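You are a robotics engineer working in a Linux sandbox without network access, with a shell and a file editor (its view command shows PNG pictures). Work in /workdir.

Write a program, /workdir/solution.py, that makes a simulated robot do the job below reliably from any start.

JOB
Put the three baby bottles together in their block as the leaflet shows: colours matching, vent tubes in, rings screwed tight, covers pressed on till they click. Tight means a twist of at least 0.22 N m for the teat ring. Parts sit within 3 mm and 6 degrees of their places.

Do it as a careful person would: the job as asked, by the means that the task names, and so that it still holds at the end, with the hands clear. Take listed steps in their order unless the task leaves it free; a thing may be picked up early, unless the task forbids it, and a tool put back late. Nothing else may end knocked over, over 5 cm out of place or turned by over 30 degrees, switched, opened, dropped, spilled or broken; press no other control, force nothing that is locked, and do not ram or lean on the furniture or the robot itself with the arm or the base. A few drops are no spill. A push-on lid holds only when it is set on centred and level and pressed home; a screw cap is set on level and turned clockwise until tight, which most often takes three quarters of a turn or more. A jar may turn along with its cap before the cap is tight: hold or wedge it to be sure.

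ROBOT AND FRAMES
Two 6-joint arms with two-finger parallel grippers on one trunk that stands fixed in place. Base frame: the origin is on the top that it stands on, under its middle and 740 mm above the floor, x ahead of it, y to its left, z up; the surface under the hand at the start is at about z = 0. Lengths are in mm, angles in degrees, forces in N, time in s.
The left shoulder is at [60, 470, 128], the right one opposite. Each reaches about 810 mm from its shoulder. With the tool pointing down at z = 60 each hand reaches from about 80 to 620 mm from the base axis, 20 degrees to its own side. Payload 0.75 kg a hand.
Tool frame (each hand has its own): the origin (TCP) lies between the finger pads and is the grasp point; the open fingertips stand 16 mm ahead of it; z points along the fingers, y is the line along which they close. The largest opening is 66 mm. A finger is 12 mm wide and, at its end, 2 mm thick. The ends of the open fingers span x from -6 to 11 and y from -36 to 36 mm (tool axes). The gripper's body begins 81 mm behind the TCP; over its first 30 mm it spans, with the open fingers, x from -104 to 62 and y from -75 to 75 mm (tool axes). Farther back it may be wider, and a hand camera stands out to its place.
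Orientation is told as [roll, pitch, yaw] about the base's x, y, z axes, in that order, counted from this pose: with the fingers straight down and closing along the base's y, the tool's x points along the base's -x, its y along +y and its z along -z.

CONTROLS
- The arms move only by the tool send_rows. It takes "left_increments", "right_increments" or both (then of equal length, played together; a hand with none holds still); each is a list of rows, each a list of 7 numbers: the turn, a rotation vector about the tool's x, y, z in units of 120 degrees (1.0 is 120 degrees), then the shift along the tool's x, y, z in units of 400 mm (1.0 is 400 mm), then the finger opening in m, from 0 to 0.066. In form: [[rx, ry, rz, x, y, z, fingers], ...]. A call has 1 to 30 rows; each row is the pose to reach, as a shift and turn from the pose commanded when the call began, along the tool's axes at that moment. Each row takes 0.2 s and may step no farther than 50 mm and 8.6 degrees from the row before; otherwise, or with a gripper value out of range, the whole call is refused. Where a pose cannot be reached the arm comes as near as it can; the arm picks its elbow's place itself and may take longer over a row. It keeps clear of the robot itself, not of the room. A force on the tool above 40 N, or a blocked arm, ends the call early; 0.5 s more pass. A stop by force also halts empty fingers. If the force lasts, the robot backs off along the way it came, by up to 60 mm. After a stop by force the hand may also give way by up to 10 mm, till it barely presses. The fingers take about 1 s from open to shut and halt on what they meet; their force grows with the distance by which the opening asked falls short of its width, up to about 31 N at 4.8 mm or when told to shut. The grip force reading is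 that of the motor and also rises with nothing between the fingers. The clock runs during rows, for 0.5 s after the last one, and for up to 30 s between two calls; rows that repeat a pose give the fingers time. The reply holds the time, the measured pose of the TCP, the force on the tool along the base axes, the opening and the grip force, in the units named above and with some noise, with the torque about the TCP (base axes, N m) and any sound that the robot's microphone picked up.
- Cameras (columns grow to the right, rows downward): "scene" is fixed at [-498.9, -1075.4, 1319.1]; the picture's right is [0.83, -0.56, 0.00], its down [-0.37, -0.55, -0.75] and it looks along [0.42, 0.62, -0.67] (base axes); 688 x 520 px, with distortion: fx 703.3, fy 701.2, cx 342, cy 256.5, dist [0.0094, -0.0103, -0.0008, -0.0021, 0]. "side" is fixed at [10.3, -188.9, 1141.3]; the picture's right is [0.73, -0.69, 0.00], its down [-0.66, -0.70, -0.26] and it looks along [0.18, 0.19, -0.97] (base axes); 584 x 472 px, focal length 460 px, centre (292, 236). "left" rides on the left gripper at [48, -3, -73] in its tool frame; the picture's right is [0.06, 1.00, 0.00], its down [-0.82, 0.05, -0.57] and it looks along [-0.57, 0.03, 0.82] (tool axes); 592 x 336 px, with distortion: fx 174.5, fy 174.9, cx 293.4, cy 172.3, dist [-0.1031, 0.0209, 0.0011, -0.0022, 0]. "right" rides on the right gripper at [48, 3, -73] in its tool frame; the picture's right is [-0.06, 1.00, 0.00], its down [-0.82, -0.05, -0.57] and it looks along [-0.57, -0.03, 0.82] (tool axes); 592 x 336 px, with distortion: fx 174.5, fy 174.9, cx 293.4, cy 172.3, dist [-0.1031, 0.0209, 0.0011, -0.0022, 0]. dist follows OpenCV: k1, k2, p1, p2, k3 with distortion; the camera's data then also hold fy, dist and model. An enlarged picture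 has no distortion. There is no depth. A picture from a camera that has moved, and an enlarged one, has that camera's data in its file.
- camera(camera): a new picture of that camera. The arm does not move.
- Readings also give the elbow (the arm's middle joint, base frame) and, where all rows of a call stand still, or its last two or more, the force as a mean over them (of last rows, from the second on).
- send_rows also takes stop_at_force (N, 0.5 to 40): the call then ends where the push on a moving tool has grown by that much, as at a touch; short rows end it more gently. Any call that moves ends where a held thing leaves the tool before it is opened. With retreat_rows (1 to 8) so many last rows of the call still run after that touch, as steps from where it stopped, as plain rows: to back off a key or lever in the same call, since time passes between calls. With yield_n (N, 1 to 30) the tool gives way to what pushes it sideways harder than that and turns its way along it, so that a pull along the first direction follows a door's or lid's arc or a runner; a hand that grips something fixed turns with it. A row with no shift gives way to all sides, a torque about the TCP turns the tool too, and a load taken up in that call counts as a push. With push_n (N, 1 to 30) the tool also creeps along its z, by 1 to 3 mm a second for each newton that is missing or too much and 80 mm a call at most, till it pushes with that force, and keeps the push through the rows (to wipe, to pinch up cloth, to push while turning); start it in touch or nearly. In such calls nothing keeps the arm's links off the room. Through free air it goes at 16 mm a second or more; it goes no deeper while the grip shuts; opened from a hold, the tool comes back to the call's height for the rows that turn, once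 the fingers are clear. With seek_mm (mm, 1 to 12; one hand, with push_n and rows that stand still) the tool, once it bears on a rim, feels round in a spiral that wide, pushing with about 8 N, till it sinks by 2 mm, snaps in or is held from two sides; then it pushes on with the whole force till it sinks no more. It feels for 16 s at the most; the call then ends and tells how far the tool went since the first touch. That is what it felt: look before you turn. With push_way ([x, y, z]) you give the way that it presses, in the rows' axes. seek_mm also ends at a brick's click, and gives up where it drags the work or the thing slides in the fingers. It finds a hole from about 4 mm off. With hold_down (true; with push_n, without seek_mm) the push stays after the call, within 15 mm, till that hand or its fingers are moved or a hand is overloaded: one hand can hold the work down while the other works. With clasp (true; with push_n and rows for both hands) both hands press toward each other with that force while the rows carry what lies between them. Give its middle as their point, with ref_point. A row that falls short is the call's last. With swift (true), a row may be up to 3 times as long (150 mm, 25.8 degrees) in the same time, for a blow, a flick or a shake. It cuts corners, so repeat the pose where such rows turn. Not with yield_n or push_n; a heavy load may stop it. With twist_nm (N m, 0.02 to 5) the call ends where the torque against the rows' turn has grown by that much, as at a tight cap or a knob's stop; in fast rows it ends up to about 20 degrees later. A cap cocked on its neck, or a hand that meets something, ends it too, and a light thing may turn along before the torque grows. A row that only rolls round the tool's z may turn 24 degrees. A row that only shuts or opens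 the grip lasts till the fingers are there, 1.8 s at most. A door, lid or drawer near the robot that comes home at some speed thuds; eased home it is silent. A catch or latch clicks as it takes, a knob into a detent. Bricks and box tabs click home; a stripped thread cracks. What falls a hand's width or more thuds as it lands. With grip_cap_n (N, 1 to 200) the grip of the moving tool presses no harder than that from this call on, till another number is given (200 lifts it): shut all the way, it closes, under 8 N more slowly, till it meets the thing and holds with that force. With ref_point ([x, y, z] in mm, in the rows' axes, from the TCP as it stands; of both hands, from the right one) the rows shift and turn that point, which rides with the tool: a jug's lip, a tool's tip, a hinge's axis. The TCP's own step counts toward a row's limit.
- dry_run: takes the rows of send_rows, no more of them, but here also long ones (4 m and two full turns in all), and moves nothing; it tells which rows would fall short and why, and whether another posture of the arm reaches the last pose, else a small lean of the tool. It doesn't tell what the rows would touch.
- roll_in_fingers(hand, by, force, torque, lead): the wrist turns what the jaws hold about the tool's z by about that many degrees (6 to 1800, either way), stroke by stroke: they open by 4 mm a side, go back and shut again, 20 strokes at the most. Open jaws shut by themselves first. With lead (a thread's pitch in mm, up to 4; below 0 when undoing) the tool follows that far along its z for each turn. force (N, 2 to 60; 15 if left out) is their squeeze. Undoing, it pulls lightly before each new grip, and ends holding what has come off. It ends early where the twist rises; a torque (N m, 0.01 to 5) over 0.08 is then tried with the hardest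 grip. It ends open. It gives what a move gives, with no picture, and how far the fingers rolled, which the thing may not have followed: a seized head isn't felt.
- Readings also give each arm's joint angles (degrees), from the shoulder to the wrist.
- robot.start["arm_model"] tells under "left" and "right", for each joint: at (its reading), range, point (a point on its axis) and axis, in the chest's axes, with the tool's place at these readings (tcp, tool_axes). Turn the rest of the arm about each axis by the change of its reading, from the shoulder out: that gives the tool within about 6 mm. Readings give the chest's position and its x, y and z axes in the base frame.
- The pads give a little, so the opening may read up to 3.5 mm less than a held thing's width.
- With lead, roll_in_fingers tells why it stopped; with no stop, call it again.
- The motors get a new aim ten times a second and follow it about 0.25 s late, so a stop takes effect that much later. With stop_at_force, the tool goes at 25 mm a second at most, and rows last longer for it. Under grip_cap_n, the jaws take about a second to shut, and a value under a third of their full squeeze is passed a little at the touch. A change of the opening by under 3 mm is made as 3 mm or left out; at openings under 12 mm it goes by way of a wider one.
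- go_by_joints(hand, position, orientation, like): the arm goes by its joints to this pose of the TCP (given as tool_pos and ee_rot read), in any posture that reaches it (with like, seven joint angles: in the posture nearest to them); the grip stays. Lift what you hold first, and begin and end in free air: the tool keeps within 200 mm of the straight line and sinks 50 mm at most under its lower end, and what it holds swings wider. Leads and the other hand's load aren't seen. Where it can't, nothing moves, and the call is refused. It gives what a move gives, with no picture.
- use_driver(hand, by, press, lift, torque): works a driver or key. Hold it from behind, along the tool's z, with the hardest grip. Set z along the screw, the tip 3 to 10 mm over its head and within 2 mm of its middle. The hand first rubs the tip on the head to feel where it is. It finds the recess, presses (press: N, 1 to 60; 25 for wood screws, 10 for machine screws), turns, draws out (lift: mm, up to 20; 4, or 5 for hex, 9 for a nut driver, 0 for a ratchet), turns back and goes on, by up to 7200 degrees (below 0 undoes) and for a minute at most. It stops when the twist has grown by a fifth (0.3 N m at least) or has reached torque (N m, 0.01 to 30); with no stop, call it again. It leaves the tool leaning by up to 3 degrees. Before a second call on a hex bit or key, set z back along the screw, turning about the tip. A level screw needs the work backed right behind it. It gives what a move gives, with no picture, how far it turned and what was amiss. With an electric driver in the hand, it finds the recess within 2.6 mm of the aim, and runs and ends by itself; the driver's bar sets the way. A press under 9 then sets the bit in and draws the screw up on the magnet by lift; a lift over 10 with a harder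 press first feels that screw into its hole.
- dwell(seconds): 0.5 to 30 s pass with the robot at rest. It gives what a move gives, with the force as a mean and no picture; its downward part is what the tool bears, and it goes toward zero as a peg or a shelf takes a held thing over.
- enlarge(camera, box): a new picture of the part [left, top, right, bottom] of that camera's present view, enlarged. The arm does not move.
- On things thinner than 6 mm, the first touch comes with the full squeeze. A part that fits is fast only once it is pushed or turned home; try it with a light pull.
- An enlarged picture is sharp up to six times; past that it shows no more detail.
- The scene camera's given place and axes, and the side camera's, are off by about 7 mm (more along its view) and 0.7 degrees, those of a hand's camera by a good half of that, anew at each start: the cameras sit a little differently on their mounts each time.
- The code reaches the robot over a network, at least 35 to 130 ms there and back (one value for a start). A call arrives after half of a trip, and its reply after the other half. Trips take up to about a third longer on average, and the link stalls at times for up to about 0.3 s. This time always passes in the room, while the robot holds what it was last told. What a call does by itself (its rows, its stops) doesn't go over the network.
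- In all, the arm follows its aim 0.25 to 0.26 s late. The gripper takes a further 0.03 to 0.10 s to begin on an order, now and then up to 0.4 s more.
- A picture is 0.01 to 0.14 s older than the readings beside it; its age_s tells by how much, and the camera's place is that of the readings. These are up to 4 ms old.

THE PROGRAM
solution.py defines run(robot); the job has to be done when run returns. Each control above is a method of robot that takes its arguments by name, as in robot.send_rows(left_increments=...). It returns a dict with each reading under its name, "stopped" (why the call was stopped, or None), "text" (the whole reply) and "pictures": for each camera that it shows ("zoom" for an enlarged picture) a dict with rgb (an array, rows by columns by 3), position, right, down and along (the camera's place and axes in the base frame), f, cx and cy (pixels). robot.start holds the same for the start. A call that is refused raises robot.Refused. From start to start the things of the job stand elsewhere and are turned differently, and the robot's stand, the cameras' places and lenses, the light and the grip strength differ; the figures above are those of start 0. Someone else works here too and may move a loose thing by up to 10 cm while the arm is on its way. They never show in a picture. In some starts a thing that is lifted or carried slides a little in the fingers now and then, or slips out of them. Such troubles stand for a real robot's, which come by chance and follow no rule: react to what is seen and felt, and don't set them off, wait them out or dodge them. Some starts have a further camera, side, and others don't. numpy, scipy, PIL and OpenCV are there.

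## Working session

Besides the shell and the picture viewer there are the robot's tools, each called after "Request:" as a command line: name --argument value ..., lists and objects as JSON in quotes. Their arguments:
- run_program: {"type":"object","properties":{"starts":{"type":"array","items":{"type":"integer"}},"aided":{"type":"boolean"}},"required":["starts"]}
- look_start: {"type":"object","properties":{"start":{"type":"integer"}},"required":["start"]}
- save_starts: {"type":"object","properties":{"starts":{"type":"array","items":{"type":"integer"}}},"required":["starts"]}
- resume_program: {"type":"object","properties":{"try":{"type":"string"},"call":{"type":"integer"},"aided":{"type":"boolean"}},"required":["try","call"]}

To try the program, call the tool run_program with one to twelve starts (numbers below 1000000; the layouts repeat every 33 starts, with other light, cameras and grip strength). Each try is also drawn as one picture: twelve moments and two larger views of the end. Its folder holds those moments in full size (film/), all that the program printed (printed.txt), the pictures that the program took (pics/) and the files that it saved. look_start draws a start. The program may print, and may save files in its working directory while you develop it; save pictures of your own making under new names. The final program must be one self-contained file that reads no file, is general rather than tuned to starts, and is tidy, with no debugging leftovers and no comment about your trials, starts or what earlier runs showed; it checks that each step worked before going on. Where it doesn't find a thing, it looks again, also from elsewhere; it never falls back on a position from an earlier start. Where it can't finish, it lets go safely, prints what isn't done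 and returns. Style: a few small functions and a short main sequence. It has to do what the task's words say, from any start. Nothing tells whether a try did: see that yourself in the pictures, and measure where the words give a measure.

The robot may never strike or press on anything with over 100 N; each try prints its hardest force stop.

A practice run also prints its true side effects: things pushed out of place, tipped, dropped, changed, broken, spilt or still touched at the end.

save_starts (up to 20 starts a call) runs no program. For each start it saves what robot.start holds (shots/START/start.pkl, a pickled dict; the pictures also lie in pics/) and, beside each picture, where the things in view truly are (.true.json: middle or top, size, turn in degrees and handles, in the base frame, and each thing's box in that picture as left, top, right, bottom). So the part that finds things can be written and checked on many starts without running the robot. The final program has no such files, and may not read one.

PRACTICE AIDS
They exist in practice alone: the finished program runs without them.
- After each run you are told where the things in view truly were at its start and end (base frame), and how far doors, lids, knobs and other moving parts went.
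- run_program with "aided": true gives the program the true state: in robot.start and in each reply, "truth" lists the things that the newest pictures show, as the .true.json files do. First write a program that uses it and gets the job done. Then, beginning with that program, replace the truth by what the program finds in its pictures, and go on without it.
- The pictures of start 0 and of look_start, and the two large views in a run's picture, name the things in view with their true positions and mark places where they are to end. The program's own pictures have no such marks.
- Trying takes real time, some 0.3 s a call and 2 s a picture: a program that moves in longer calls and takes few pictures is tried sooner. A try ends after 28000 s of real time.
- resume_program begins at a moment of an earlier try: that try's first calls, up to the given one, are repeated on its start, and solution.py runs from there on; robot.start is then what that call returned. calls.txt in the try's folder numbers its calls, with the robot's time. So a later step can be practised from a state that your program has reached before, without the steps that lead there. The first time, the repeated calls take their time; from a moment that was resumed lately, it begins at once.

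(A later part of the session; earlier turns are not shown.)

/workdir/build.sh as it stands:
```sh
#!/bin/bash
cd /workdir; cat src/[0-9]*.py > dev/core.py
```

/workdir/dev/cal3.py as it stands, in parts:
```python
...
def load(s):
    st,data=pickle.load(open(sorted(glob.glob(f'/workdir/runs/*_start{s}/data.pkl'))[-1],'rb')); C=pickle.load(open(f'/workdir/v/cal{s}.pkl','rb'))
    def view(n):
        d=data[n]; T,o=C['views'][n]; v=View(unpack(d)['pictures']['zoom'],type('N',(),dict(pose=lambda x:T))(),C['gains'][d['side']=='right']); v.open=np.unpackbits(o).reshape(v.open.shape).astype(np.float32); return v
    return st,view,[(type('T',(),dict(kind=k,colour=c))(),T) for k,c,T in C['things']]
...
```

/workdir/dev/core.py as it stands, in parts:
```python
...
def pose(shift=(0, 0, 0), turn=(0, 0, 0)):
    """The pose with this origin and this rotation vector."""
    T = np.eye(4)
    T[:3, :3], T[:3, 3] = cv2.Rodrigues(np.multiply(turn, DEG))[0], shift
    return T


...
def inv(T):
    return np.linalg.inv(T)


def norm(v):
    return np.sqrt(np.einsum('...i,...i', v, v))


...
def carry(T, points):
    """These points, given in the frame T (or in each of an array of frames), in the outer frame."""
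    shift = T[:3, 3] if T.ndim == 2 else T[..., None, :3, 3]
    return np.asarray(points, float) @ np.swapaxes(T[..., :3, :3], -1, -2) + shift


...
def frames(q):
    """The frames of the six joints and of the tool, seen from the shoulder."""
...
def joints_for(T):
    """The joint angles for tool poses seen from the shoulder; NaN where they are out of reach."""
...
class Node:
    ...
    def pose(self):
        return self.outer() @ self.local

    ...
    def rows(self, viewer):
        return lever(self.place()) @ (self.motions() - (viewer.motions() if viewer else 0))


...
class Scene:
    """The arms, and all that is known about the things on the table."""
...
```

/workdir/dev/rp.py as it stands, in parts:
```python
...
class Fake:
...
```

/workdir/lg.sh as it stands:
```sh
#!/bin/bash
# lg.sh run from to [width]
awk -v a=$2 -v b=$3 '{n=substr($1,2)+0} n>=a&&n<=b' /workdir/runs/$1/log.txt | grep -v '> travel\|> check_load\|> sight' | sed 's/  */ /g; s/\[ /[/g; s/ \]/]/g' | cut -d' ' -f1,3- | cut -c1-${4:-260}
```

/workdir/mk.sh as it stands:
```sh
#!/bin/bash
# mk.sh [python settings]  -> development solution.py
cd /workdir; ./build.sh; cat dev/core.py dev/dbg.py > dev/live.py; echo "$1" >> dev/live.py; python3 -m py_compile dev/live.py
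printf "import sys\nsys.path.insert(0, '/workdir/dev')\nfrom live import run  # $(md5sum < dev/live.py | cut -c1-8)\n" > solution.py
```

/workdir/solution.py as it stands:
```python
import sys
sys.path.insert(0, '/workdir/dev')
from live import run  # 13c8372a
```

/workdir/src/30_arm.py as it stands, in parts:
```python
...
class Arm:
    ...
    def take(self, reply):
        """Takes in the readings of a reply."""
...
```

```bash
cd /workdir; ./lg.sh 024_start0 50 135 200 | cut -c1-190
```

```text
#50 . l6 p[269.1 465.5 316.2] F[2 2 2] Tz-0.12 gap65.9 
#51 . r30 p[245.6 -240.2 277.] F[-5 -5 -5] Tz-0.12 gap65.9 
#52 . r14 p[209. -196.2 267.5] F[-2 -3 -3] Tz-0.08 gap65.9 
#53 look r 
#54 look r 
#55 look r 
#55 > install bottleO block
#55 > pick left bottleO [303. 358.2 111.9]t0 [0. 0. 55.]
#55 > reach_for left bottleO [303. 358.2 111.9]t0 58
#55 > park right
#56 . r30 p[282.4 -425.6 313.] F[-3 0 -4] Tz0.10 gap65.9 
#57 . r14 p[266.6 -472.2 320.3] F[3 0 3] Tz0.04 gap65.9 
#58 . l16 p[301.4 353.5 171.] F[0 1 0] Tz-0.05 gap58.0 
#59 look l bottleO 0.84 v1.0 s0.5 [300.4 359.3 0.1] e[0 3 0] t0/0
#60 . l10 p[300.9 353.5 133.6] F[0 2 0] Tz-0.06 gap58.0 
#61 look l bottleO 0.85 v1.0 s0.8 [300.3 359.3 0.1] e[0 3 0] t0/0
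#62 . l9 p[300.5 353.6 109.2] F[0 0 0] Tz-0.02 gap58.0 
#62 home [-0.4 0.6 22.9] -> [-0.4 -0.2 -1.3]
#63 . l1 p[301.8 352.9 113.1] F[-2 1 7] Tz-0.02 gap35.3 {'grip_cap_n': 200} 
#64 . l11 p[299.4 353.4 165.8] F[-4 2 -2] Tz-0.01 gap35.3 
#65 look l bottleO 0.77 v0.7 s0.5 [4.4 0. 114.1] ax[-1. 0.1] e[1 2 0] t1/1
#65 > put left block [0. 0. 8.]t0 [164.2 146.8 121.7]t1
#66 . l25 p[162.6 144.3 175.2] F[1 -1 2] Tz-0.06 gap34.2 
#67 look l block 0.89 v0.3 s0.6 [164.4 149.4 -0.6] e[1 1 -1] t0/0; bottleO 0.85 v0.7 s3.3 [5.5 -0. 121.2] ax[-0.9 0.1] e[2 3 3] t1/1
#68 . l9 p[160.8 145.6 155.3] F[1 1 0] Tz-0.11 gap34.2 
#69 look l block 0.83 v0.3 s0.8 [164.4 149.5 -0.6] e[1 1 -1] t0/0; bottleO 0.84 v0.7 s0.6 [5.3 -0. 122.] ax[-0.9 0.2] e[1 2 2] t0/1
#70 . l8 p[158.6 144.7 153.6] F[2 -5 -1] Tz-0.05 gap34.2 
#71 . l8 p[158.2 147.6 154.5] F[-1 0 -3] Tz0.04 gap34.2 
#72 . l8 p[159.3 145.2 156.7] F[-2 0 -2] Tz0.08 gap34.2 
#72 home [0.8 2.8 -1.3] -> [-0.9 -0.8 0.2]
#73 . l8 p[160.5 144.1 151.4] F[-1 -1 1] Tz0.01 gap34.2 
#73 LOWER bottleO [0.7 -2.6 21.8]
#74 . l8 p[161.1 144.2 156.1] F[1 -4 -2] Tz0.01 gap34.2 
#75 . l8 p[160.6 145.8 157.4] F[1 -1 -2] Tz0.02 gap34.2 
#76 look l block 0.86 v0.3 s0.7 [164.4 149.5 -0.6] e[1 1 -1] t0/0; bottleO 0.86 v0.7 s0.4 [5.3 -0. 122.3] ax[-1. 0.2] e[1 2 2] t0/1
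#77 . l8 p[161.8 145.4 157.6] F[1 -1 -2] Tz-0.04 gap34.2 
#78 . l8 p[159.9 145. 157.3] F[2 -7 2] Tz0.02 gap34.2 
#79 . l8 p[159.6 145.4 157.1] F[3 -5 2] Tz-0.07 gap34.2 
#79 home [0.4 2.3 0.4] -> [0.2 -0.6 0.4]
#80 . l8 p[159. 145.4 149.3] F[0 1 2] Tz0.03 gap34.2 
#80 LOWER bottleO [-0.9 -0.7 19.6]
#81 . l8 p[158.8 147.7 153.6] F[2 -2 -2] Tz-0.07 gap34.2 
#82 . l8 p[159.5 145.5 156.9] F[-2 0 -2] Tz0.10 gap34.2 
#83 look l block 0.85 v0.3 s0.6 [164.5 149.5 -0.6] e[1 2 -1] t0/0; bottleO 0.86 v0.7 s1.1 [4.6 -0.1 122.6] ax[-0.6 0.2] e[1 3 1] t1/2
#84 . l8 p[161.9 145.3 159.3] F[-2 3 -2] Tz0.02 gap34.2 
#85 . l8 p[162.4 144.8 159.2] F[0 -1 1] Tz0.08 gap34.2 
#86 . l8 p[163.4 144.8 156.1] F[0 0 1] Tz-0.02 gap34.2 
#86 home [-2.3 0.8 -0.5] -> [2.1 -0.7 -0.7]
#87 . l8 p[162.7 144.2 153.4] F[1 -1 10] Tz0.03 gap34.2 
#87 LOWER bottleO [1.6 -3.5 23.5]
#88 . l8 p[161.6 145.8 153.5] F[1 -1 -2] Tz0.01 gap34.2 
#89 . l8 p[161.3 147.6 157.4] F[0 2 -3] Tz0.01 gap34.2 
#90 look l block 0.84 v0.4 s0.6 [164.5 149.5 -0.6] e[2 1 -1] t0/0; bottleO 0.84 v0.7 s0.1 [4.6 -0.1 122.7] ax[-0.7 0.2] e[1 2 1] t0/1
#91 . l8 p[161.6 146.3 158.] F[1 0 0] Tz0.00 gap34.2 
#92 . l8 p[161.2 146.9 157.2] F[1 -4 1] Tz-0.01 gap34.2 
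#93 . l8 p[161.2 147.2 157.2] F[2 -3 1] Tz-0.05 gap34.2 
#93 home [0.5 2.8 0.7] -> [0.3 -0.6 0.2]
#94 . l8 p[159.9 145.8 151.2] F[0 -1 2] Tz-0.03 gap34.2 
#94 LOWER bottleO [-0.9 -3.1 21.2]
#95 . l8 p[159.6 148.1 154.6] F[1 -1 -2] Tz-0.07 gap34.2 
#96 . l8 p[159.3 148.1 157.1] F[0 1 -2] Tz-0.04 gap34.2 
#97 look l block 0.85 v0.4 s0.7 [164.5 149.5 -0.6] e[2 2 -1] t0/0; bottleO 0.83 v0.7 s0.6 [4.3 -0.1 122.7] ax[-0.5 0.2] e[1 2 1] t0/1
#98 . l8 p[158.6 147.6 158.9] F[0 1 -1] Tz0.00 gap34.2 
#99 . l8 p[159. 146.3 158.9] F[0 4 0] Tz-0.06 gap34.2 
#100 . l8 p[158.4 146.6 156.4] F[0 0 0] Tz0.03 gap34.2 
#100 home [0.5 2.6 0.1] -> [-0.6 -0.7 -0.5]
#101 . l8 p[159.1 145.7 146.6] F[1 -1 2] Tz0.05 gap34.2 
#102 . l8 p[158.5 146.4 142.2] F[-2 2 -1] Tz0.08 gap34.2 
#103 . l8 p[158.7 145.9 136.] F[-1 2 0] Tz0.03 gap34.2 
#104 . l8 p[159.2 143.8 131.8] F[-1 0 7] Tz0.02 gap34.2 
#104 LOWER bottleO [0.4 -5.7 1.7]
#104 > let_go left block
#105 . l3 p[159.1 143.9 131.8] F[-2 4 -1] Tz0.03 gap34.2 
#106 . l1 p[159.6 143.8 131.7] F[1 1 -1] Tz-0.06 gap50.4 
#107 . l11 p[158.4 145.7 187.3] F[2 -2 -1] Tz-0.01 gap50.4 
#108 look l block 0.86 v0.5 s0.5 [164.6 149.6 -0.6] e[2 2 -1] t0/0; bottleO 0.90 v1.0 s0.5 [-3.5 -0.3 9.3] ax[1.9 -0.1] e[2 0 1] t2/0
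#108 === step 1 bottle real 362
#108 > fit_next bottle
#108 > install bottleG block
#108 > pick left bottleG [302.3 152.9 111.8]t0 [0. 0. 55.]
#108 > reach_for left bottleG [302.3 152.9 111.8]t0 58
#109 . l14 p[296.9 151.6 176.8] F[-4 6 -2] Tz-0.08 gap58.4 
#110 look l bottleG 0.80 v1.0 s0.3 [300.6 155.1 -0.2] e[3 2 0] t0/0
#111 . l10 p[298.6 147.9 135.9] F[-2 1 1] Tz0.10 gap58.4 
#112 look l bottleG 0.84 v1.0 s0.1 [300.6 155.1 -0.2] e[3 2 0] t0/0
#113 . l9 p[299.3 149.7 113.2] F[1 -3 2] Tz0.00 gap58.4 
#114 . l8 p[297.1 152.8 110.2] F[0 0 0] Tz0.04 gap58.4 
#115 . l8 p[297.1 152.3 110.6] F[-2 2 0] Tz0.11 gap58.4 
#115 home [0.4 -1.4 23.2] -> [-1.1 1.4 -1.8]
#116 . l1 p[297.7 150.5 115.] F[-4 4 1] Tz0.07 gap34.2 {'grip_cap_n': 200} 
#117 . l11 p[297.8 150.9 165.2] F[-2 1 -4] Tz0.01 gap34.2 
#118 look l bottleG 0.83 v0.7 s1.1 [2.5 0. 114.5] ax[-1.1 0.1] e[2 3 0] t1/1
#118 > put left block [-95. 0. 8.]t0 [141. 57.4 121.9]t1
#119 . l22 p[138. 55.3 180.2] F[1 -3 1] Tz-0.02 gap34.2 
#120 look l bottleG 0.71 v0.7 s0.3 [2.3 0. 114.5] ax[-1.1 0.1] e[2 2 0] t1/2
#121 . l8 p[135.5 58.1 175.1] F[1 -2 2] Tz-0.03 gap34.2 
#122 look l bottleG 0.72 v0.7 s0.3 [2.2 0. 114.5] ax[-1. 0.1] e[2 1 0] t0/1
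#123 . l9 p[135.4 57.6 151.2] F[0 -2 3] Tz0.00 gap34.2 
#124 look l bottleG 0.70 v0.7 s0.3 [2.1 0.1 114.5] ax[-1. 0.1] e[2 1 0] t0/1
#125 . l8 p[135.5 57.5 147.7] F[0 1 1] Tz0.04 gap34.2 
#126 . l8 p[135.3 58.7 147.6] F[-1 4 -1] Tz0.03 gap34.2 
#127 . l8 p[135.3 58.9 148.3] F[0 3 -2] Tz0.03 gap34.2 
#127 home [-0.2 2.6 0.9] -> [-0.8 2.3 -1.7]
#128 . l8 p[135.8 55.7 143.1] F[1 -2 2] Tz-0.05 gap34.2 
#128 LOWER bottleG [0. -3.5 20.]
#129 . l8 p[136.5 55.8 147.3] F[-1 0 -2] Tz-0.01 gap34.2 
#130 . l8 p[135.8 57.4 149.9] F[0 -3 -1] Tz0.03 gap34.2 
#131 look l bottleG 0.71 v0.7 s0.3 [2. 0.1 114.5] ax[-0.9 0.1] e[3 2 0] t0/1
#132 . l8 p[136.1 57.4 151.6] F[0 1 -2] Tz0.03 gap34.2 
#133 . l8 p[135.6 57.8 151.7] F[-1 0 -1] Tz0.06 gap34.2 
#134 . l8 p[136.1 57.8 151.7] F[0 6 -2] Tz0.05 gap34.2 
#134 home [0.5 1.7 -0.1] -> [0.3 -0. 1.8]
#135 . l8 p[136.1 55.6 141.4] F[0 -4 2] Tz0.05 gap34.2 
```

```bash
cd /workdir/dev; cat > t27.py <<'E'
from rp import *
np.set_printoptions(precision=2)
def chain(run):
    R=Fake(run); S=Scene(R); out=[]; C={a.side:inv(a.origin)@a.read for a in S.arms}; A={a.side:a for a in S.arms}
    for n,(nm,k,r) in enumerate(R.rec):
        if nm!='send_rows': continue
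        side='left' if 'left_increments' in k else 'right'; a=A[side]; rows=np.array(k[side+'_increments']); q0=a.q.copy(); a.take(r)
        c0=joints_for(C[side]); cs=joints_for(np.array([C[side]@pose(x[3:6]*400,x[:3]*120) for x in rows])); C[side]=C[side]@pose(rows[-1,3:6]*400,rows[-1,:3]*120)
        if r['stopped']: C[side]=inv(a.origin)@a.read
        out.append(dict(n=n+1,side=side,rows=len(rows),q0=q0,q=a.q.copy(),c0=c0,c=cs[-1],cs=cs,F=np.array(r[side+'_wrist_force']),gap=a.gap,clock=r['clock'],stopped=r['stopped']))
    return out
if __name__=='__main__':
    for o in chain(sys.argv[1]):
        if int(sys.argv[2])<=o['n']<=int(sys.argv[3]): print(o['n'],o['side'][0],o['rows'],'q',o['q'].round(0),'lag',o['q']-o['c'],'dc',o['c']-o['c0'],o['F'],'%.1f'%o['clock'])
E
export OMP_NUM_THREADS=1; python3 t27.py 024_start0 58 135
```

```text
58 l 16 q [-24. -17. 119.  -2.  77.  -4.] lag [ 0.29 -0.09  0.03 -0.18 -0.06  0.16] dc [-24.23   9.67  20.36  -0.62 -30.03  -1.01] [-0.2  0.7 -0.3] 118.7
60 l 10 q [-24. -15. 125.  -2.  69.  -4.] lag [ 0.26 -0.27 -0.09 -0.3  -0.05  0.39] dc [-0.11  1.91  5.96  0.17 -7.89 -0.21] [0.4 1.8 0.3] 121.6
62 l 9 q [-25. -13. 127.  -2.  65.  -4.] lag [ 0.17 -0.04 -0.11 -0.31 -0.05  0.33] dc [-0.05  1.92  3.    0.12 -4.63 -0.28] [-0.1 -0.2 -0.1] 124.2
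63 l 1 q [-25. -13. 127.  -2.  65.  -4.] lag [ 0.18 -0.55 -0.41 -0.35  0.07  0.35] dc [-0. -0.  0.  0.  0. -0.] [-2.5  1.4  6.9] 126.0
64 l 11 q [-25. -17. 120.  -2.  76.  -4.] lag [ 0.12  0.11  0.26 -0.24  0.18  0.06] dc [-0.01 -4.02 -8.2  -0.04 11.46  0.02] [-3.9  1.7 -1.8] 128.8
66 l 25 q [-72.  -4. 105.  -2.  76.   0.] lag [ 0.09  0.12 -0.25  0.61  0.13 -0.2 ] dc [-47.01  12.48 -13.93  -0.49   0.07   4.94] [ 0.9 -1.   1.5] 134.7
68 l 9 q [-72.  -3. 108.  -2.  74.   0.] lag [ 0.21  0.19 -0.27  0.63  0.24 -0.12] dc [-0.28  1.06  2.6  -0.14 -2.83 -0.24] [0.9 0.8 0. ] 137.4
70 l 8 q [-72.  -3. 108.  -2.  73.  -0.] lag [-0.07  0.38  0.09  0.62 -0.35 -0.28] dc [-0.13 -0.26  0.07  0.02 -0.07 -0.12] [ 1.6 -4.8 -0.7] 139.9
71 l 8 q [-72.  -3. 108.  -2.  74.  -0.] lag [-0.26  0.44  0.4   0.59 -0.06 -0.38] dc [ 0.28 -0.19 -0.36  0.02  0.59  0.17] [-0.6 -0.3 -2.9] 142.2
72 l 8 q [-72.  -3. 108.  -2.  73.  -0.] lag [-0.34  0.37  0.45  0.48 -0.17 -0.33] dc [ 0.19 -0.06 -0.31  0.01 -0.29  0.1 ] [-1.8  0.  -1.8] 144.4
73 l 8 q [-72.  -3. 109.  -2.  72.   0.] lag [-0.33  0.06 -0.16  0.45  0.2  -0.19] dc [ 0.06  0.58  1.36  0.11 -1.79  0.05] [-1.  -0.7  0.8] 146.6
74 l 8 q [-72.  -3. 108.  -1.  73.   0.] lag [-0.42  0.54  0.33  0.8  -0.02 -0.43] dc [ 0.01 -0.57 -1.33 -0.03  1.35  0.15] [ 1.  -3.6 -2.1] 148.8
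75 l 8 q [-72.  -3. 108.  -2.  74.   0.] lag [-0.2   0.46  0.24  0.57  0.11 -0.25] dc [ 0.08 -0.1   0.04 -0.3   0.41  0.16] [ 0.9 -1.2 -1.6] 151.0
77 l 8 q [-72.  -3. 108.  -2.  73.   0.] lag [0.13 0.47 0.05 0.52 0.12 0.14] dc [-0.27 -0.01  0.14  0.25 -0.17 -0.29] [ 1.2 -0.6 -1.9] 153.5
78 l 8 q [-72.  -3. 108.  -2.  73.   0.] lag [ 0.12  0.45 -0.04  0.49  0.06  0.09] dc [-0.32 -0.01  0.18  0.05 -0.01 -0.39] [ 2.1 -6.6  2.5] 155.7
79 l 8 q [-72.  -4. 108.  -1.  73.  -0.] lag [-0.04  0.36 -0.02  0.67 -0.06 -0.16] dc [0.01 0.02 0.1  0.03 0.06 0.05] [ 2.9 -4.9  1.7] 158.0
80 l 8 q [-72.  -3. 109.  -2.  72.  -0.] lag [-0.17  0.1  -0.25  0.64  0.24 -0.34] dc [ 0.14  0.6   1.38 -0.18 -1.79  0.21] [-0.1  0.6  1.5] 160.2
81 l 8 q [-72.  -3. 108.  -2.  73.  -0.] lag [-0.01  0.61  0.29  0.78  0.19 -0.1 ] dc [-0.12 -0.63 -1.27 -0.04  1.71 -0.18] [ 1.7 -1.6 -2. ] 162.4
82 l 8 q [-72.  -4. 108.  -2.  73.   0.] lag [-0.28  0.32  0.59  0.55 -0.1  -0.39] dc [ 0.45 -0.02 -0.58 -0.08 -0.03  0.46] [-1.6  0.2 -1.9] 164.7
84 l 8 q [-72.  -3. 107.  -2.  74.   0.] lag [-0.22  0.11  0.36  0.41  0.1  -0.31] dc [ 0.2   0.53 -0.61  0.34  0.74  0.1 ] [-1.9  3.4 -1.7] 167.2
85 l 8 q [-72.  -3. 107.  -2.  74.   0.] lag [-0.17 -0.05  0.09  0.39  0.19 -0.28] dc [-0.06  0.22  0.23  0.12 -0.2  -0.07] [-0.4 -0.6  1.1] 169.4
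86 l 8 q [-72.  -3. 107.  -1.  74.   0.] lag [-0.14  0.17 -0.03  0.68  0.03 -0.34] dc [-0.05  0.17  0.27  0.02 -0.09 -0.04] [0.  0.3 1.2] 171.6
87 l 8 q [-72.  -3. 108.  -1.  72.   0.] lag [-0.12 -0.55 -0.48  0.77  0.14 -0.41] dc [-0.05  0.29  1.51 -0.29 -1.74  0.04] [ 0.7 -1.  10.2] 173.8
88 l 8 q [-72.  -3. 108.  -2.  73.   0.] lag [-0.11  0.31  0.48  0.48 -0.11 -0.26] dc [ 0.02 -0.89 -0.95  0.08  0.78 -0.07] [ 1.2 -1.4 -2. ] 176.1
89 l 8 q [-72.  -3. 108.  -2.  74.   0.] lag [-0.03  0.35  0.32  0.46  0.16 -0.12] dc [-0.09 -0.11 -0.55  0.13  1.21 -0.12] [-0.4  1.8 -2.6] 178.3
91 l 8 q [-72.  -4. 108.  -2.  74.   0.] lag [-0.    0.37  0.09  0.47  0.11 -0.06] dc [-0.05 -0.13  0.24 -0.02 -0.36 -0.07] [ 0.6  0.2 -0.3] 180.8
92 l 8 q [-72.  -4. 108.  -2.  74.   0.] lag [-0.01  0.37  0.04  0.49 -0.   -0.04] dc [-0.03 -0.03  0.24 -0.02  0.05 -0.06] [ 1.  -4.4  1.1] 183.0
93 l 8 q [-72.  -4. 108.  -2.  74.   0.] lag [ 0.    0.32  0.05  0.51 -0.12 -0.1 ] dc [ 0.01 -0.    0.05 -0.02  0.11 -0.03] [ 1.5 -3.3  0.9] 185.2
94 l 8 q [-72.  -3. 109.  -2.  72.  -0.] lag [-0.21 -0.09 -0.31  0.43 -0.03 -0.25] dc [-0.02  0.56  1.39 -0.02 -1.78 -0.01] [-0.4 -1.4  2.1] 187.5
95 l 8 q [-72.  -4. 109.  -2.  73.  -0.] lag [ 0.02  0.34  0.5   0.62 -0.08 -0.15] dc [-0.21 -0.7  -1.18 -0.09  1.21 -0.15] [ 0.6 -0.9 -1.5] 189.7
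96 l 8 q [-72.  -4. 108.  -2.  74.  -0.] lag [ 0.14  0.27  0.56  0.54 -0.03 -0.02] dc [-0.11  0.07 -0.55 -0.02  0.65 -0.11] [ 0.4  0.6 -1.6] 191.9
98 l 8 q [-72.  -4. 108.  -2.  74.  -0.] lag [ 0.11  0.07  0.39  0.53  0.26 -0.11] dc [-0.17  0.23 -0.22  0.13  0.17 -0.15] [ 0.   1.2 -1.4] 194.5
99 l 8 q [-72.  -4. 108.  -1.  74.  -1.] lag [ 0.01 -0.14  0.24  0.63  0.14 -0.39] dc [ 0.03  0.2   0.16  0.02 -0.29  0.09] [-0.2  3.7 -0.5] 196.7
100 l 8 q [-72.  -3. 108.  -2.  74.  -0.] lag [-0.09 -0.    0.17  0.6   0.08 -0.35] dc [ 0.09  0.21  0.15 -0.09  0.12  0.28] [0.1 0.2 0.4] 199.0
101 l 8 q [-72.  -3. 109.  -1.  72.  -0.] lag [-0.18  0.18  0.01  0.67 -0.12 -0.43] dc [ 0.1   0.37  1.46  0.02 -1.85  0.1 ] [ 0.7 -1.3  1.8] 201.2
102 l 8 q [-72.  -3. 110.  -2.  71.  -0.] lag [-0.18 -0.01  0.12  0.57 -0.04 -0.48] dc [-0.    0.28  0.67 -0.01 -0.95  0.  ] [-1.6  1.9 -0.6] 203.4
103 l 8 q [-72.  -2. 111.  -2.  70.  -0.] lag [-0.16  0.09 -0.16  0.56  0.24 -0.44] dc [-0.01  0.42  0.92 -0.   -1.33 -0.  ] [-1.1  2.4 -0.4] 205.7
104 l 8 q [-72.  -2. 111.  -2.  68.  -0.] lag [-0.13 -0.4  -0.34  0.45 -0.11 -0.32] dc [-0.01  0.52  1.02 -0.01 -1.53 -0.  ] [-1.2  0.3  6.8] 207.9
105 l 3 q [-72.  -2. 111.  -2.  68.  -0.] lag [-0.06  0.03  0.11  0.62  0.21 -0.38] dc [-0.08 -0.39 -0.49 -0.17 -0.2   0.05] [-1.8  4.3 -1.3] 209.1
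106 l 1 q [-72.  -2. 111.  -2.  68.  -0.] lag [-0.05  0.02  0.14  0.73  0.08 -0.4 ] dc [ 0. -0.  0.  0. -0.  0.] [ 0.6  1.4 -0.8] 210.1
107 l 11 q [-72.  -5. 103.  -2.  79.   0.] lag [-0.1   0.6   0.32  0.46  0.16 -0.2 ] dc [ 0.1  -3.   -8.39  0.13 11.36 -0.04] [ 1.8 -2.5 -0.9] 213.0
109 l 14 q [-52.   7.  92.  -2.  80.  -2.] lag [-0.05 -0.04  0.32  0.35  0.22  0.02] dc [ 19.65  11.85 -11.65  -0.04   0.61  -2.21] [-4.1  6.  -2. ] 216.8
111 l 10 q [-52.   9.  96.  -2.  73.  -2.] lag [-0.11  0.12 -0.3   0.2   0.36  0.13] dc [ 0.09  2.39  5.18 -0.22 -6.85  0.03] [-1.8  0.9  1.3] 219.8
113 l 9 q [-52.  10.  99.  -2.  69.  -2.] lag [-0.13  0.16 -0.57  0.3   0.25  0.04] dc [ 0.1   1.05  3.29  0.16 -4.01 -0.07] [ 0.7 -2.6  1.8] 222.5
114 l 8 q [-52.  10. 100.  -2.  69.  -2.] lag [-0.1   0.17 -0.14  0.36  0.21 -0.08] dc [ 0.02 -0.06  0.25 -0.09  0.11  0.07] [ 0.2  0.5 -0.4] 224.7
115 l 8 q [-52.  10. 100.  -2.  69.  -2.] lag [-0.03  0.16  0.26  0.2   0.14 -0.16] dc [-0.02 -0.02 -0.43 -0.05  0.03  0.12] [-1.9  2.4 -0.5] 226.9
116 l 1 q [-52.  10.  99.  -2.  69.  -2.] lag [-0.09 -0.29  0.    0.14  0.03 -0.2 ] dc [ 0.  0. -0.  0.  0.  0.] [-3.5  3.7  1.4] 228.7
117 l 11 q [-52.   8.  92.  -2.  79.  -2.] lag [-0.06  0.8   0.35  0.34  0.16 -0.07] dc [-0.01 -3.07 -7.57 -0.03  9.8  -0.12] [-1.8  1.2 -4.1] 231.5
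119 l 22 q [-79.  10.  86.  -2.  80.   1.] lag [-0.02  0.33 -0.05  0.71 -0.1  -0.13] dc [-26.4    2.86  -5.68   0.2    1.23   2.57] [ 1.2 -2.6  1.3] 236.9
121 l 8 q [-79.  10.  87.  -2.  80.   0.] lag [-0.04  0.05 -0.06  0.69 -0.   -0.3 ] dc [-0.05  0.5   0.66 -0.38  0.14  0.05] [ 0.6 -2.5  1.9] 239.4
123 l 9 q [-79.  11.  90.  -2.  76.   0.] lag [-0.06 -0.03 -0.17  0.67  0.15 -0.36] dc [-0.01  1.05  3.39 -0.01 -4.2   0.08] [ 0.  -2.4  2.8] 242.2
125 l 8 q [-79.  12.  90.  -2.  76.   0.] lag [-0.11  0.16  0.01  0.65 -0.1  -0.41] dc [ 0.05  0.1   0.09  0.02 -0.11  0.07] [-0.4  1.3  1.4] 244.8
126 l 8 q [-79.  12.  90.  -2.  76.   0.] lag [-0.15  0.38  0.16  0.62  0.05 -0.46] dc [ 0.05 -0.19 -0.19  0.03  0.25  0.04] [-0.9  3.9 -0.9] 247.0
127 l 8 q [-79.  12.  90.  -2.  76.   1.] lag [-0.19  0.54  0.26  0.59  0.32 -0.4 ] dc [ 0.04 -0.22 -0.15  0.02 -0.15  0.05] [-0.2  3.2 -2.4] 249.2
128 l 8 q [-79.  12.  91.  -2.  74.   0.] lag [-0.23  0.25  0.09  0.56  0.01 -0.48] dc [ 0.02  0.27  1.25  0.02 -2.05  0.04] [ 0.6 -2.4  2.5] 251.5
129 l 8 q [-79.  12.  91.  -2.  75.   1.] lag [-0.14  0.8   0.44  0.71  0.1  -0.31] dc [-0.04 -0.58 -1.12 -0.04  0.92 -0.08] [-1.2  0.5 -2.4] 253.7
130 l 8 q [-79.  11.  90.  -2.  76.   1.] lag [-0.14  0.73  0.57  0.66 -0.14 -0.32] dc [ 0.   -0.09 -0.42 -0.05  1.09  0.01] [ 0.3 -2.6 -1. ] 255.9
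132 l 8 q [-79.  11.  90.  -2.  76.   1.] lag [-0.18  0.56  0.48  0.74 -0.14 -0.36] dc [ 0.02  0.11 -0.17  0.03  0.31 -0.  ] [ 0.5  0.7 -2.3] 258.4
133 l 8 q [-79.  11.  90.  -2.  76.   1.] lag [-0.22  0.36  0.41  0.71 -0.03 -0.39] dc [ 0.03  0.17  0.09 -0.07  0.    0.04] [-0.7 -0.5 -0.8] 260.7
134 l 8 q [-79.  11.  90.  -2.  77.   1.] lag [-0.23  0.24  0.22  0.79  0.21 -0.43] dc [ 0.04  0.2   0.07  0.03 -0.11  0.03] [-0.4  5.9 -1.7] 262.9
135 l 8 q [-79.  12.  91.  -2.  74.   1.] lag [-0.24  0.25 -0.08  0.75  0.04 -0.49] dc [-0.    0.55  1.54 -0.08 -2.02  0.05] [-0.5 -3.8  1.9] 265.1
```

```bash
cd /workdir; ./mk.sh "
def real_run(robot):
    S=Scene(robot); a=S.arms[0]; rng=np.random.default_rng(1); out=[]
    def dith(n,amp,end):
        return np.r_[np.linspace(1,end,n)*(-1.)**np.arange(n),0][:,None]*np.array(amp)
    P=dict(old=dith(7,np.array([.4,.9,-.8,.4,.5,.5])*7/8,1/7),a8=dith(8,[.6,1.8,-1.7,.6,.7,.7],.12),a8e=dith(8,[.6,1.8,-1.7,.6,.7,.7],.4),b8=dith(8,[.9,2.5,-2.4,.9,1,1],.25),a12=dith(12,[.6,1.8,-1.7,.6,.7,.7],.3),c6=dith(6,[.9,2.5,-2.4,.9,1,1],.3))
    for T in (pose((160,145,260))@DOWN,pose((400,300,300))@spin(2,20)@DOWN):
      a.follow([a.joints(T)]); home=a.aim.copy(); H=frames(home)[6]
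      for nm,pat in P.items():
        for k in range(10):
            d=np.array([0,0,(8,0,-8,0,0)[k%5]])+rng.normal(size=3)*1.2
            goal=joints_for(shifted(H,d)); st=a.send(list(goal+pat)); out.append((nm,T[0,3],a.q-goal,a.force,st))
    pickle.dump(out,open('exp.pkl','wb'))
"
```

```text
(no output)
```

Request:
run_program --starts '[0,5]' --aided true

```text
start 0: the program ran to its end; ended at 303 s after 122 calls; force stops 0; side effects: none; picture: runs/025_start0/film.png
truly, at the start (base frame, mm): bottle block middle [163.0, 148.0, 15.0], turned -105.0 degrees; vented bottle middle [247.0, 561.0, 56.0], turned -42.0 degrees; vent tube middle [475.0, 453.0, 43.0], turned 106.0 degrees; vented bottle middle [300.0, 356.0, 56.0], turned 87.0 degrees; vent tube middle [504.0, 371.0, 43.0], turned 109.0 degrees; vented bottle middle [298.0, 153.0, 56.0], turned 23.0 degrees; vent tube middle [193.0, 452.0, 12.0], turned 3.0 degrees; teat ring middle [142.0, -305.0, 27.0], turned 116.0 degrees; teat cover middle [306.0, 34.0, 25.0], turned -129.0 degrees; teat ring middle [149.0, -198.0, 27.0], turned 139.0 degrees; teat cover middle [375.0, -170.0, 25.0], turned 53.0 degrees; teat ring middle [379.0, 181.0, 27.0], turned 176.0 degrees; teat cover middle [294.0, -383.0, 25.0], turned 172.0 degrees; tube stand middle [420.0, 444.0, 42.0], turned -96.0 degrees; bottle leaflet middle [586.0, 87.0, 133.0], turned -83.0 degrees; milk filters box middle [725.0, -740.0, 80.0], turned -83.0 degrees
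truly, at the end (base frame, mm): bottle block middle [163.0, 148.0, 15.0], turned -105.0 degrees; vented bottle middle [247.0, 561.0, 56.0], turned -42.0 degrees; vent tube middle [475.0, 453.0, 43.0], turned 106.0 degrees; vented bottle middle [300.0, 356.0, 56.0], turned 87.0 degrees; vent tube middle [504.0, 371.0, 43.0], turned 109.0 degrees; vented bottle middle [298.0, 153.0, 56.0], turned 23.0 degrees; vent tube middle [193.0, 452.0, 12.0], turned 3.0 degrees; teat ring middle [142.0, -305.0, 27.0], turned 116.0 degrees; teat cover middle [306.0, 34.0, 25.0], turned -129.0 degrees; teat ring middle [149.0, -198.0, 27.0], turned 139.0 degrees; teat cover middle [375.0, -170.0, 25.0], turned 53.0 degrees; teat ring middle [379.0, 181.0, 27.0], turned 176.0 degrees; teat cover middle [294.0, -383.0, 25.0], turned 172.0 degrees; tube stand middle [420.0, 444.0, 42.0], turned -96.0 degrees; bottle leaflet middle [586.0, 87.0, 133.0], turned -83.0 degrees; milk filters box middle [725.0, -740.0, 80.0], turned -83.0 degrees
calls 122 clock 303 real 224 steps 0 troubles 0

start 5: the program ran to its end; ended at 305 s after 122 calls; force stops 0; side effects: none; picture: runs/025_start5/film.png
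truly, at the start (base frame, mm): bottle block middle [274.0, 90.0, 15.0], turned -89.0 degrees; vented bottle middle [208.0, 534.0, 56.0], turned 67.0 degrees; vent tube middle [503.0, 416.0, 43.0], turned -47.0 degrees; vented bottle middle [213.0, 317.0, 56.0], turned -76.0 degrees; vent tube middle [396.0, 192.0, 43.0], turned 27.0 degrees; vented bottle middle [299.0, 438.0, 56.0], turned -120.0 degrees; vent tube middle [155.0, 136.0, 12.0], turned -2.0 degrees; teat ring middle [79.0, -150.0, 27.0], turned -146.0 degrees; teat cover middle [398.0, 17.0, 25.0], turned 170.0 degrees; teat ring middle [240.0, -197.0, 27.0], turned -80.0 degrees; teat cover middle [383.0, -261.0, 25.0], turned -74.0 degrees; teat ring middle [124.0, 168.0, 27.0], turned 135.0 degrees; teat cover middle [390.0, -77.0, 25.0], turned -133.0 degrees; tube stand middle [405.0, 430.0, 42.0], turned -90.0 degrees; bottle leaflet middle [600.0, 68.0, 133.0], turned -82.0 degrees
truly, at the end (base frame, mm): bottle block middle [274.0, 90.0, 15.0], turned -89.0 degrees; vented bottle middle [208.0, 534.0, 56.0], turned 67.0 degrees; vent tube middle [503.0, 416.0, 43.0], turned -47.0 degrees; vented bottle middle [213.0, 317.0, 56.0], turned -76.0 degrees; vent tube middle [396.0, 192.0, 43.0], turned 27.0 degrees; vented bottle middle [299.0, 438.0, 56.0], turned -120.0 degrees; vent tube middle [155.0, 136.0, 12.0], turned -2.0 degrees; teat ring middle [79.0, -150.0, 27.0], turned -146.0 degrees; teat cover middle [398.0, 17.0, 25.0], turned 170.0 degrees; teat ring middle [240.0, -197.0, 27.0], turned -80.0 degrees; teat cover middle [383.0, -261.0, 25.0], turned -74.0 degrees; teat ring middle [124.0, 168.0, 27.0], turned 135.0 degrees; teat cover middle [390.0, -77.0, 25.0], turned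 -133.0 degrees; tube stand middle [405.0, 430.0, 42.0], turned -90.0 degrees; bottle leaflet middle [600.0, 68.0, 133.0], turned -82.0 degrees
calls 122 clock 305 real 238 steps 0 troubles 0
```

```bash
cd /workdir/dev; cat > t28.py <<'E'
from rp import *
np.set_printoptions(precision=2)
for f in sorted(glob.glob('/workdir/runs/%s_start*/exp.pkl'%sys.argv[1])):
    out=pickle.load(open(f,'rb')); G={}
    for nm,x,lag,F,st in out: G.setdefault((x,nm),[]).append(np.r_[lag,F]); st and print(st)
    for k,v in G.items():
        v=np.array(v); q=np.array([-50,0,100,0,80,0.]); P=carry(frames(q+v[:,:6])[6],[(0,0,114),(0,0,10)])
        print(f[14:25],int(k[0]),'%-4s'%k[1],'mean',v.mean(0)[:6],'sd',v.std(0)[:6],'F %.1f'%v[:,6].mean(),'base %.2f tip %.2f z %.2f'%(norm(P[:,0,:2].std(0)),norm(P[:,1,:2].std(0)),P[:,1,2].std()))
E
python3 t28.py 025
```

```text
025_start0/ 160 old  mean [ 0.3   0.85  0.59 -0.17  0.07  0.37] sd [0.11 0.17 0.22 0.05 0.13 0.12] F 4.0 base 1.88 tip 1.62 z 0.50
025_start0/ 160 a8   mean [ 0.19  0.88  0.57 -0.2   0.03  0.3 ] sd [0.1  0.09 0.17 0.07 0.1  0.11] F 2.6 base 1.07 tip 0.94 z 0.53
025_start0/ 160 a8e  mean [ 0.25  0.86  0.6  -0.19  0.    0.27] sd [0.09 0.09 0.11 0.05 0.17 0.15] F 2.6 base 0.98 tip 0.78 z 0.49
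025_start0/ 160 b8   mean [ 0.29  0.92  0.51 -0.29  0.05  0.22] sd [0.07 0.15 0.18 0.07 0.12 0.09] F 2.7 base 1.13 tip 0.99 z 0.52
025_start0/ 160 a12  mean [ 0.2   0.87  0.54 -0.23  0.06  0.24] sd [0.1  0.06 0.12 0.05 0.09 0.08] F 2.3 base 0.88 tip 0.78 z 0.50
025_start0/ 160 c6   mean [ 0.26  0.81  0.66 -0.26 -0.04  0.2 ] sd [0.08 0.09 0.12 0.1  0.08 0.13] F 3.2 base 1.09 tip 0.86 z 0.61
025_start0/ 400 old  mean [ 0.12  0.99  0.6  -0.04  0.02  0.06] sd [0.13 0.24 0.24 0.07 0.08 0.12] F 3.8 base 1.69 tip 1.35 z 1.80
025_start0/ 400 a8   mean [ 0.09  1.1   0.58 -0.05 -0.01  0.16] sd [0.07 0.11 0.19 0.09 0.13 0.11] F 3.3 base 0.84 tip 0.71 z 0.68
025_start0/ 400 a8e  mean [ 0.07  0.97  0.71 -0.1  -0.07  0.01] sd [0.08 0.14 0.15 0.09 0.11 0.09] F 3.6 base 1.00 tip 0.92 z 0.46
025_start0/ 400 b8   mean [ 0.09  1.06  0.58 -0.08  0.07  0.02] sd [0.08 0.07 0.14 0.05 0.09 0.17] F 2.9 base 1.17 tip 0.92 z 0.58
025_start0/ 400 a12  mean [ 0.08  1.09  0.61 -0.02  0.02 -0.03] sd [0.1  0.09 0.14 0.09 0.12 0.08] F 2.8 base 1.04 tip 0.92 z 0.50
025_start0/ 400 c6   mean [ 0.14  1.02  0.67 -0.07 -0.04 -0.01] sd [0.09 0.11 0.16 0.09 0.16 0.11] F 3.6 base 1.01 tip 0.86 z 0.65
025_start5/ 160 old  mean [ 0.15  0.88  0.64 -0.14  0.06  0.15] sd [0.13 0.18 0.22 0.07 0.14 0.13] F 3.8 base 1.73 tip 1.50 z 0.94
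025_start5/ 160 a8   mean [ 0.19  0.85  0.59 -0.11  0.11  0.16] sd [0.1  0.11 0.14 0.1  0.11 0.05] F 2.1 base 1.05 tip 0.92 z 0.16
025_start5/ 160 a8e  mean [ 0.14  0.83  0.7  -0.19 -0.06  0.18] sd [0.08 0.07 0.07 0.05 0.08 0.09] F 2.6 base 0.76 tip 0.67 z 0.28
025_start5/ 160 b8   mean [ 0.23  0.87  0.63 -0.25  0.01  0.16] sd [0.05 0.09 0.13 0.07 0.1  0.08] F 2.6 base 0.80 tip 0.68 z 0.28
025_start5/ 160 a12  mean [ 0.17  0.85  0.62 -0.22  0.01  0.12] sd [0.08 0.08 0.11 0.05 0.09 0.06] F 2.9 base 1.03 tip 0.87 z 0.13
025_start5/ 160 c6   mean [ 0.21  0.81  0.69 -0.2  -0.07  0.11] sd [0.08 0.09 0.09 0.08 0.12 0.09] F 2.7 base 0.88 tip 0.74 z 0.18
025_start5/ 400 old  mean [ 0.02  1.    0.57  0.08  0.03 -0.07] sd [0.15 0.25 0.26 0.08 0.13 0.12] F 3.9 base 1.40 tip 1.31 z 1.52
025_start5/ 400 a8   mean [ 0.1   1.04  0.64 -0.    0.05  0.05] sd [0.06 0.08 0.15 0.07 0.08 0.05] F 4.4 base 1.20 tip 0.95 z 0.42
025_start5/ 400 a8e  mean [ 0.07  0.93  0.74  0.03 -0.02 -0.01] sd [0.1  0.07 0.13 0.09 0.12 0.11] F 3.2 base 1.30 tip 1.07 z 0.48
025_start5/ 400 b8   mean [ 0.08  1.01  0.6  -0.02 -0.   -0.06] sd [0.05 0.07 0.14 0.09 0.08 0.08] F 4.1 base 1.07 tip 0.84 z 0.36
025_start5/ 400 a12  mean [ 0.1   0.94  0.72  0.04 -0.08  0.01] sd [0.08 0.07 0.17 0.09 0.09 0.08] F 3.0 base 1.26 tip 1.00 z 0.63
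025_start5/ 400 c6   mean [ 0.06  0.97  0.67 -0.02 -0.07 -0.06] sd [0.08 0.04 0.1  0.07 0.07 0.1 ] F 2.8 base 0.83 tip 0.67 z 0.59
```

```bash
cd /workdir; grep -n '=== step\|LOWER' runs/024_start5/log.txt | cut -d' ' -f1,3- | sed 's/  */ /g' | head -48 | cut -c1-100 | paste - - ; ./lg.sh 024_start5 55 125 250 | grep -v ' \. [lr][0-9]* p\| home '
```

```text
1:#0 === step 0 bottle real 0	140:#82 LOWER bottleP [ 0.7 -1.5 16.7]
147:#86 LOWER bottleP [ 1.5 -4. 23.6]	157:#93 LOWER bottleP [-0.3 -1.3 20.4]
167:#100 LOWER bottleP [ 0. -1.1 19.6]	175:#105 LOWER bottleP [ 1.3 -1.4 20.8]
186:#113 LOWER bottleP [ 2.7 -2.2 18.1]	199:#123 LOWER bottleP [ 2.3 -1.3 1.5]
206:#127 === step 1 bottle real 445	241:#147 LOWER bottleG [ 0.5 -0.9 0.6]
248:#151 === step 2 bottle real 536	282:#170 LOWER bottleO [ 0.8 -2.4 0.4]
289:#174 === step 3 tube real 616	320:#190 LOWER tube0 [ 1.5 -2.9 1.4]
327:#194 === step 4 tube real 683	361:#213 LOWER tube2 [ 1.7 -0.4 1.6]
368:#217 === step 5 tube real 754	405:#238 LOWER tube1 [ 1.4 -0.9 0.7]
440:#258 LOWER tube1 [ 1.3 -0.9 0.8]	447:#262 === step 6 ring real 915
478:#278 LOWER ringG [ 1.1 -1.7 8.5]	488:#285 LOWER ringG [ 0.2 -2.3 8.7]
499:#293 LOWER ringG [ 0.7 -1.4 5.2]	509:#300 LOWER ringG [-0.2 -1.4 7.9]
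518:#306 LOWER ringG [ 0.8 -2.4 8.3]	528:#313 LOWER ringG [-0.4 -0.4 8.5]
538:#320 LOWER ringG [ 0.5 -0.7 8.4]	548:#327 LOWER ringG [ 2.1 -1.6 8.6]
558:#334 LOWER ringG [ 0.7 -1.1 8.5]	565:#338 LOWER ringG [ 0.4 -1.2 8.6]
576:#346 LOWER ringG [-0. -1.5 5.6]	586:#353 LOWER ringG [-0.3 -0.5 8.2]
596:#360 LOWER ringG [ 0.6 -1.3 8.5]	606:#367 LOWER ringG [-0.4 -1.5 8.9]
616:#374 LOWER ringG [ 0.2 -0.8 8.4]	626:#381 LOWER ringG [ 1. -1. 8.7]
636:#388 LOWER ringG [ 0.9 -0.2 8.4]	656:#398 LOWER ringG [ 0.9 -0.8 9.4]
666:#405 LOWER ringG [ 0.5 -2.5 8.3]	676:#412 LOWER ringG [ 1.6 -1.6 9. ]
686:#419 LOWER ringG [-1.5 -1.9 8.7]	696:#426 LOWER ringG [ 0.1 -1.7 8.7]
706:#433 LOWER ringG [ 0.9 -3.1 8.7]	716:#440 LOWER ringG [ 0.7 -1.7 8.7]
726:#447 LOWER ringG [ 1.3 -2.4 9.4]	736:#454 LOWER ringG [0.3 0. 8.8]
746:#461 LOWER ringG [-0.4 0.5 9.4]	755:#467 LOWER ringG [-0. -2.2 8.4]
#55 look r 
#55 > inspect [74. -148.4 0.] 25 270
#57 > lose ringP
#57 look r -ringP(c1>0) 0.53 v1.0 s1.3 [73.8 -148.5 0.] e[-5 1 0] t0/0
#58 look r ringP(c0>1) 0.69 v1.0 s1.1 [73.6 -148.5 0.] e[-5 2 0] t0/0
#59 look r 
#59 > inspect [73.6 -148.5 0.] -25 270
#61 look r 
#62 look r 
#63 look r 
#63 > install bottleP block
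#63 > pick left bottleP [206.9 535.1 112.]t0 [0. 0. 55.]
#63 > reach_for left bottleP [206.9 535.1 112.]t0 58
#63 > park right
#66 look l bottleP 0.95 v1.0 s0.2 [204.6 534. 0.1] e[-3 0 0] t0/0
#68 look l bottleP 0.94 v1.0 s0.9 [204.6 533.8 0.1] e[-3 0 0] t0/0
#72 look l bottleP 0.89 v0.7 s0.4 [3.5 0. 113.9] ax[-0.7 0.1] e[-4 -1 1] t1/0
#72 > put left block [95. 0. 8.]t0 [268.7 185.4 121.3]t1
#75 look l bottleP 0.80 v0.7 s0.4 [3.7 0. 113.7] ax[-0.8 0.1] e[-4 0 0] t0/1
#77 look l bottleP 0.75 v0.7 s0.4 [3.6 0. 113.6] ax[-0.7 0.1] e[-5 1 0] t1/1
#82 LOWER bottleP [0.7 -1.5 16.7]
#85 look l bottleP 0.73 v0.7 s0.6 [3.4 0. 113.6] ax[-0.5 0.1] e[-5 1 0] t0/2
#86 LOWER bottleP [1.5 -4. 23.6]
#89 look l bottleP 0.73 v0.7 s0.4 [3.3 0. 113.5] ax[-0.4 0.1] e[-5 1 1] t1/2
#93 LOWER bottleP [-0.3 -1.3 20.4]
#96 look l bottleP 0.74 v0.7 s0.3 [3.2 0. 113.5] ax[-0.3 0.1] e[-5 1 0] t0/1
#100 LOWER bottleP [0. -1.1 19.6]
#103 look l bottleP 0.73 v0.7 s0.3 [3. 0.1 113.5] ax[-0.2 0.1] e[-6 1 1] t1/2
#105 LOWER bottleP [1.3 -1.4 20.8]
#108 look l bottleP 0.76 v0.7 s0.4 [2.9 0.1 113.6] ax[-0.1 0.1] e[-5 1 1] t1/1
#113 LOWER bottleP [2.7 -2.2 18.1]
#116 look l bottleP 0.78 v0.7 s0.2 [2.8 0.1 113.7] ax[-0.1 0.1] e[-5 1 1] t1/1
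#123 LOWER bottleP [2.3 -1.3 1.5]
#123 > let_go left block
```

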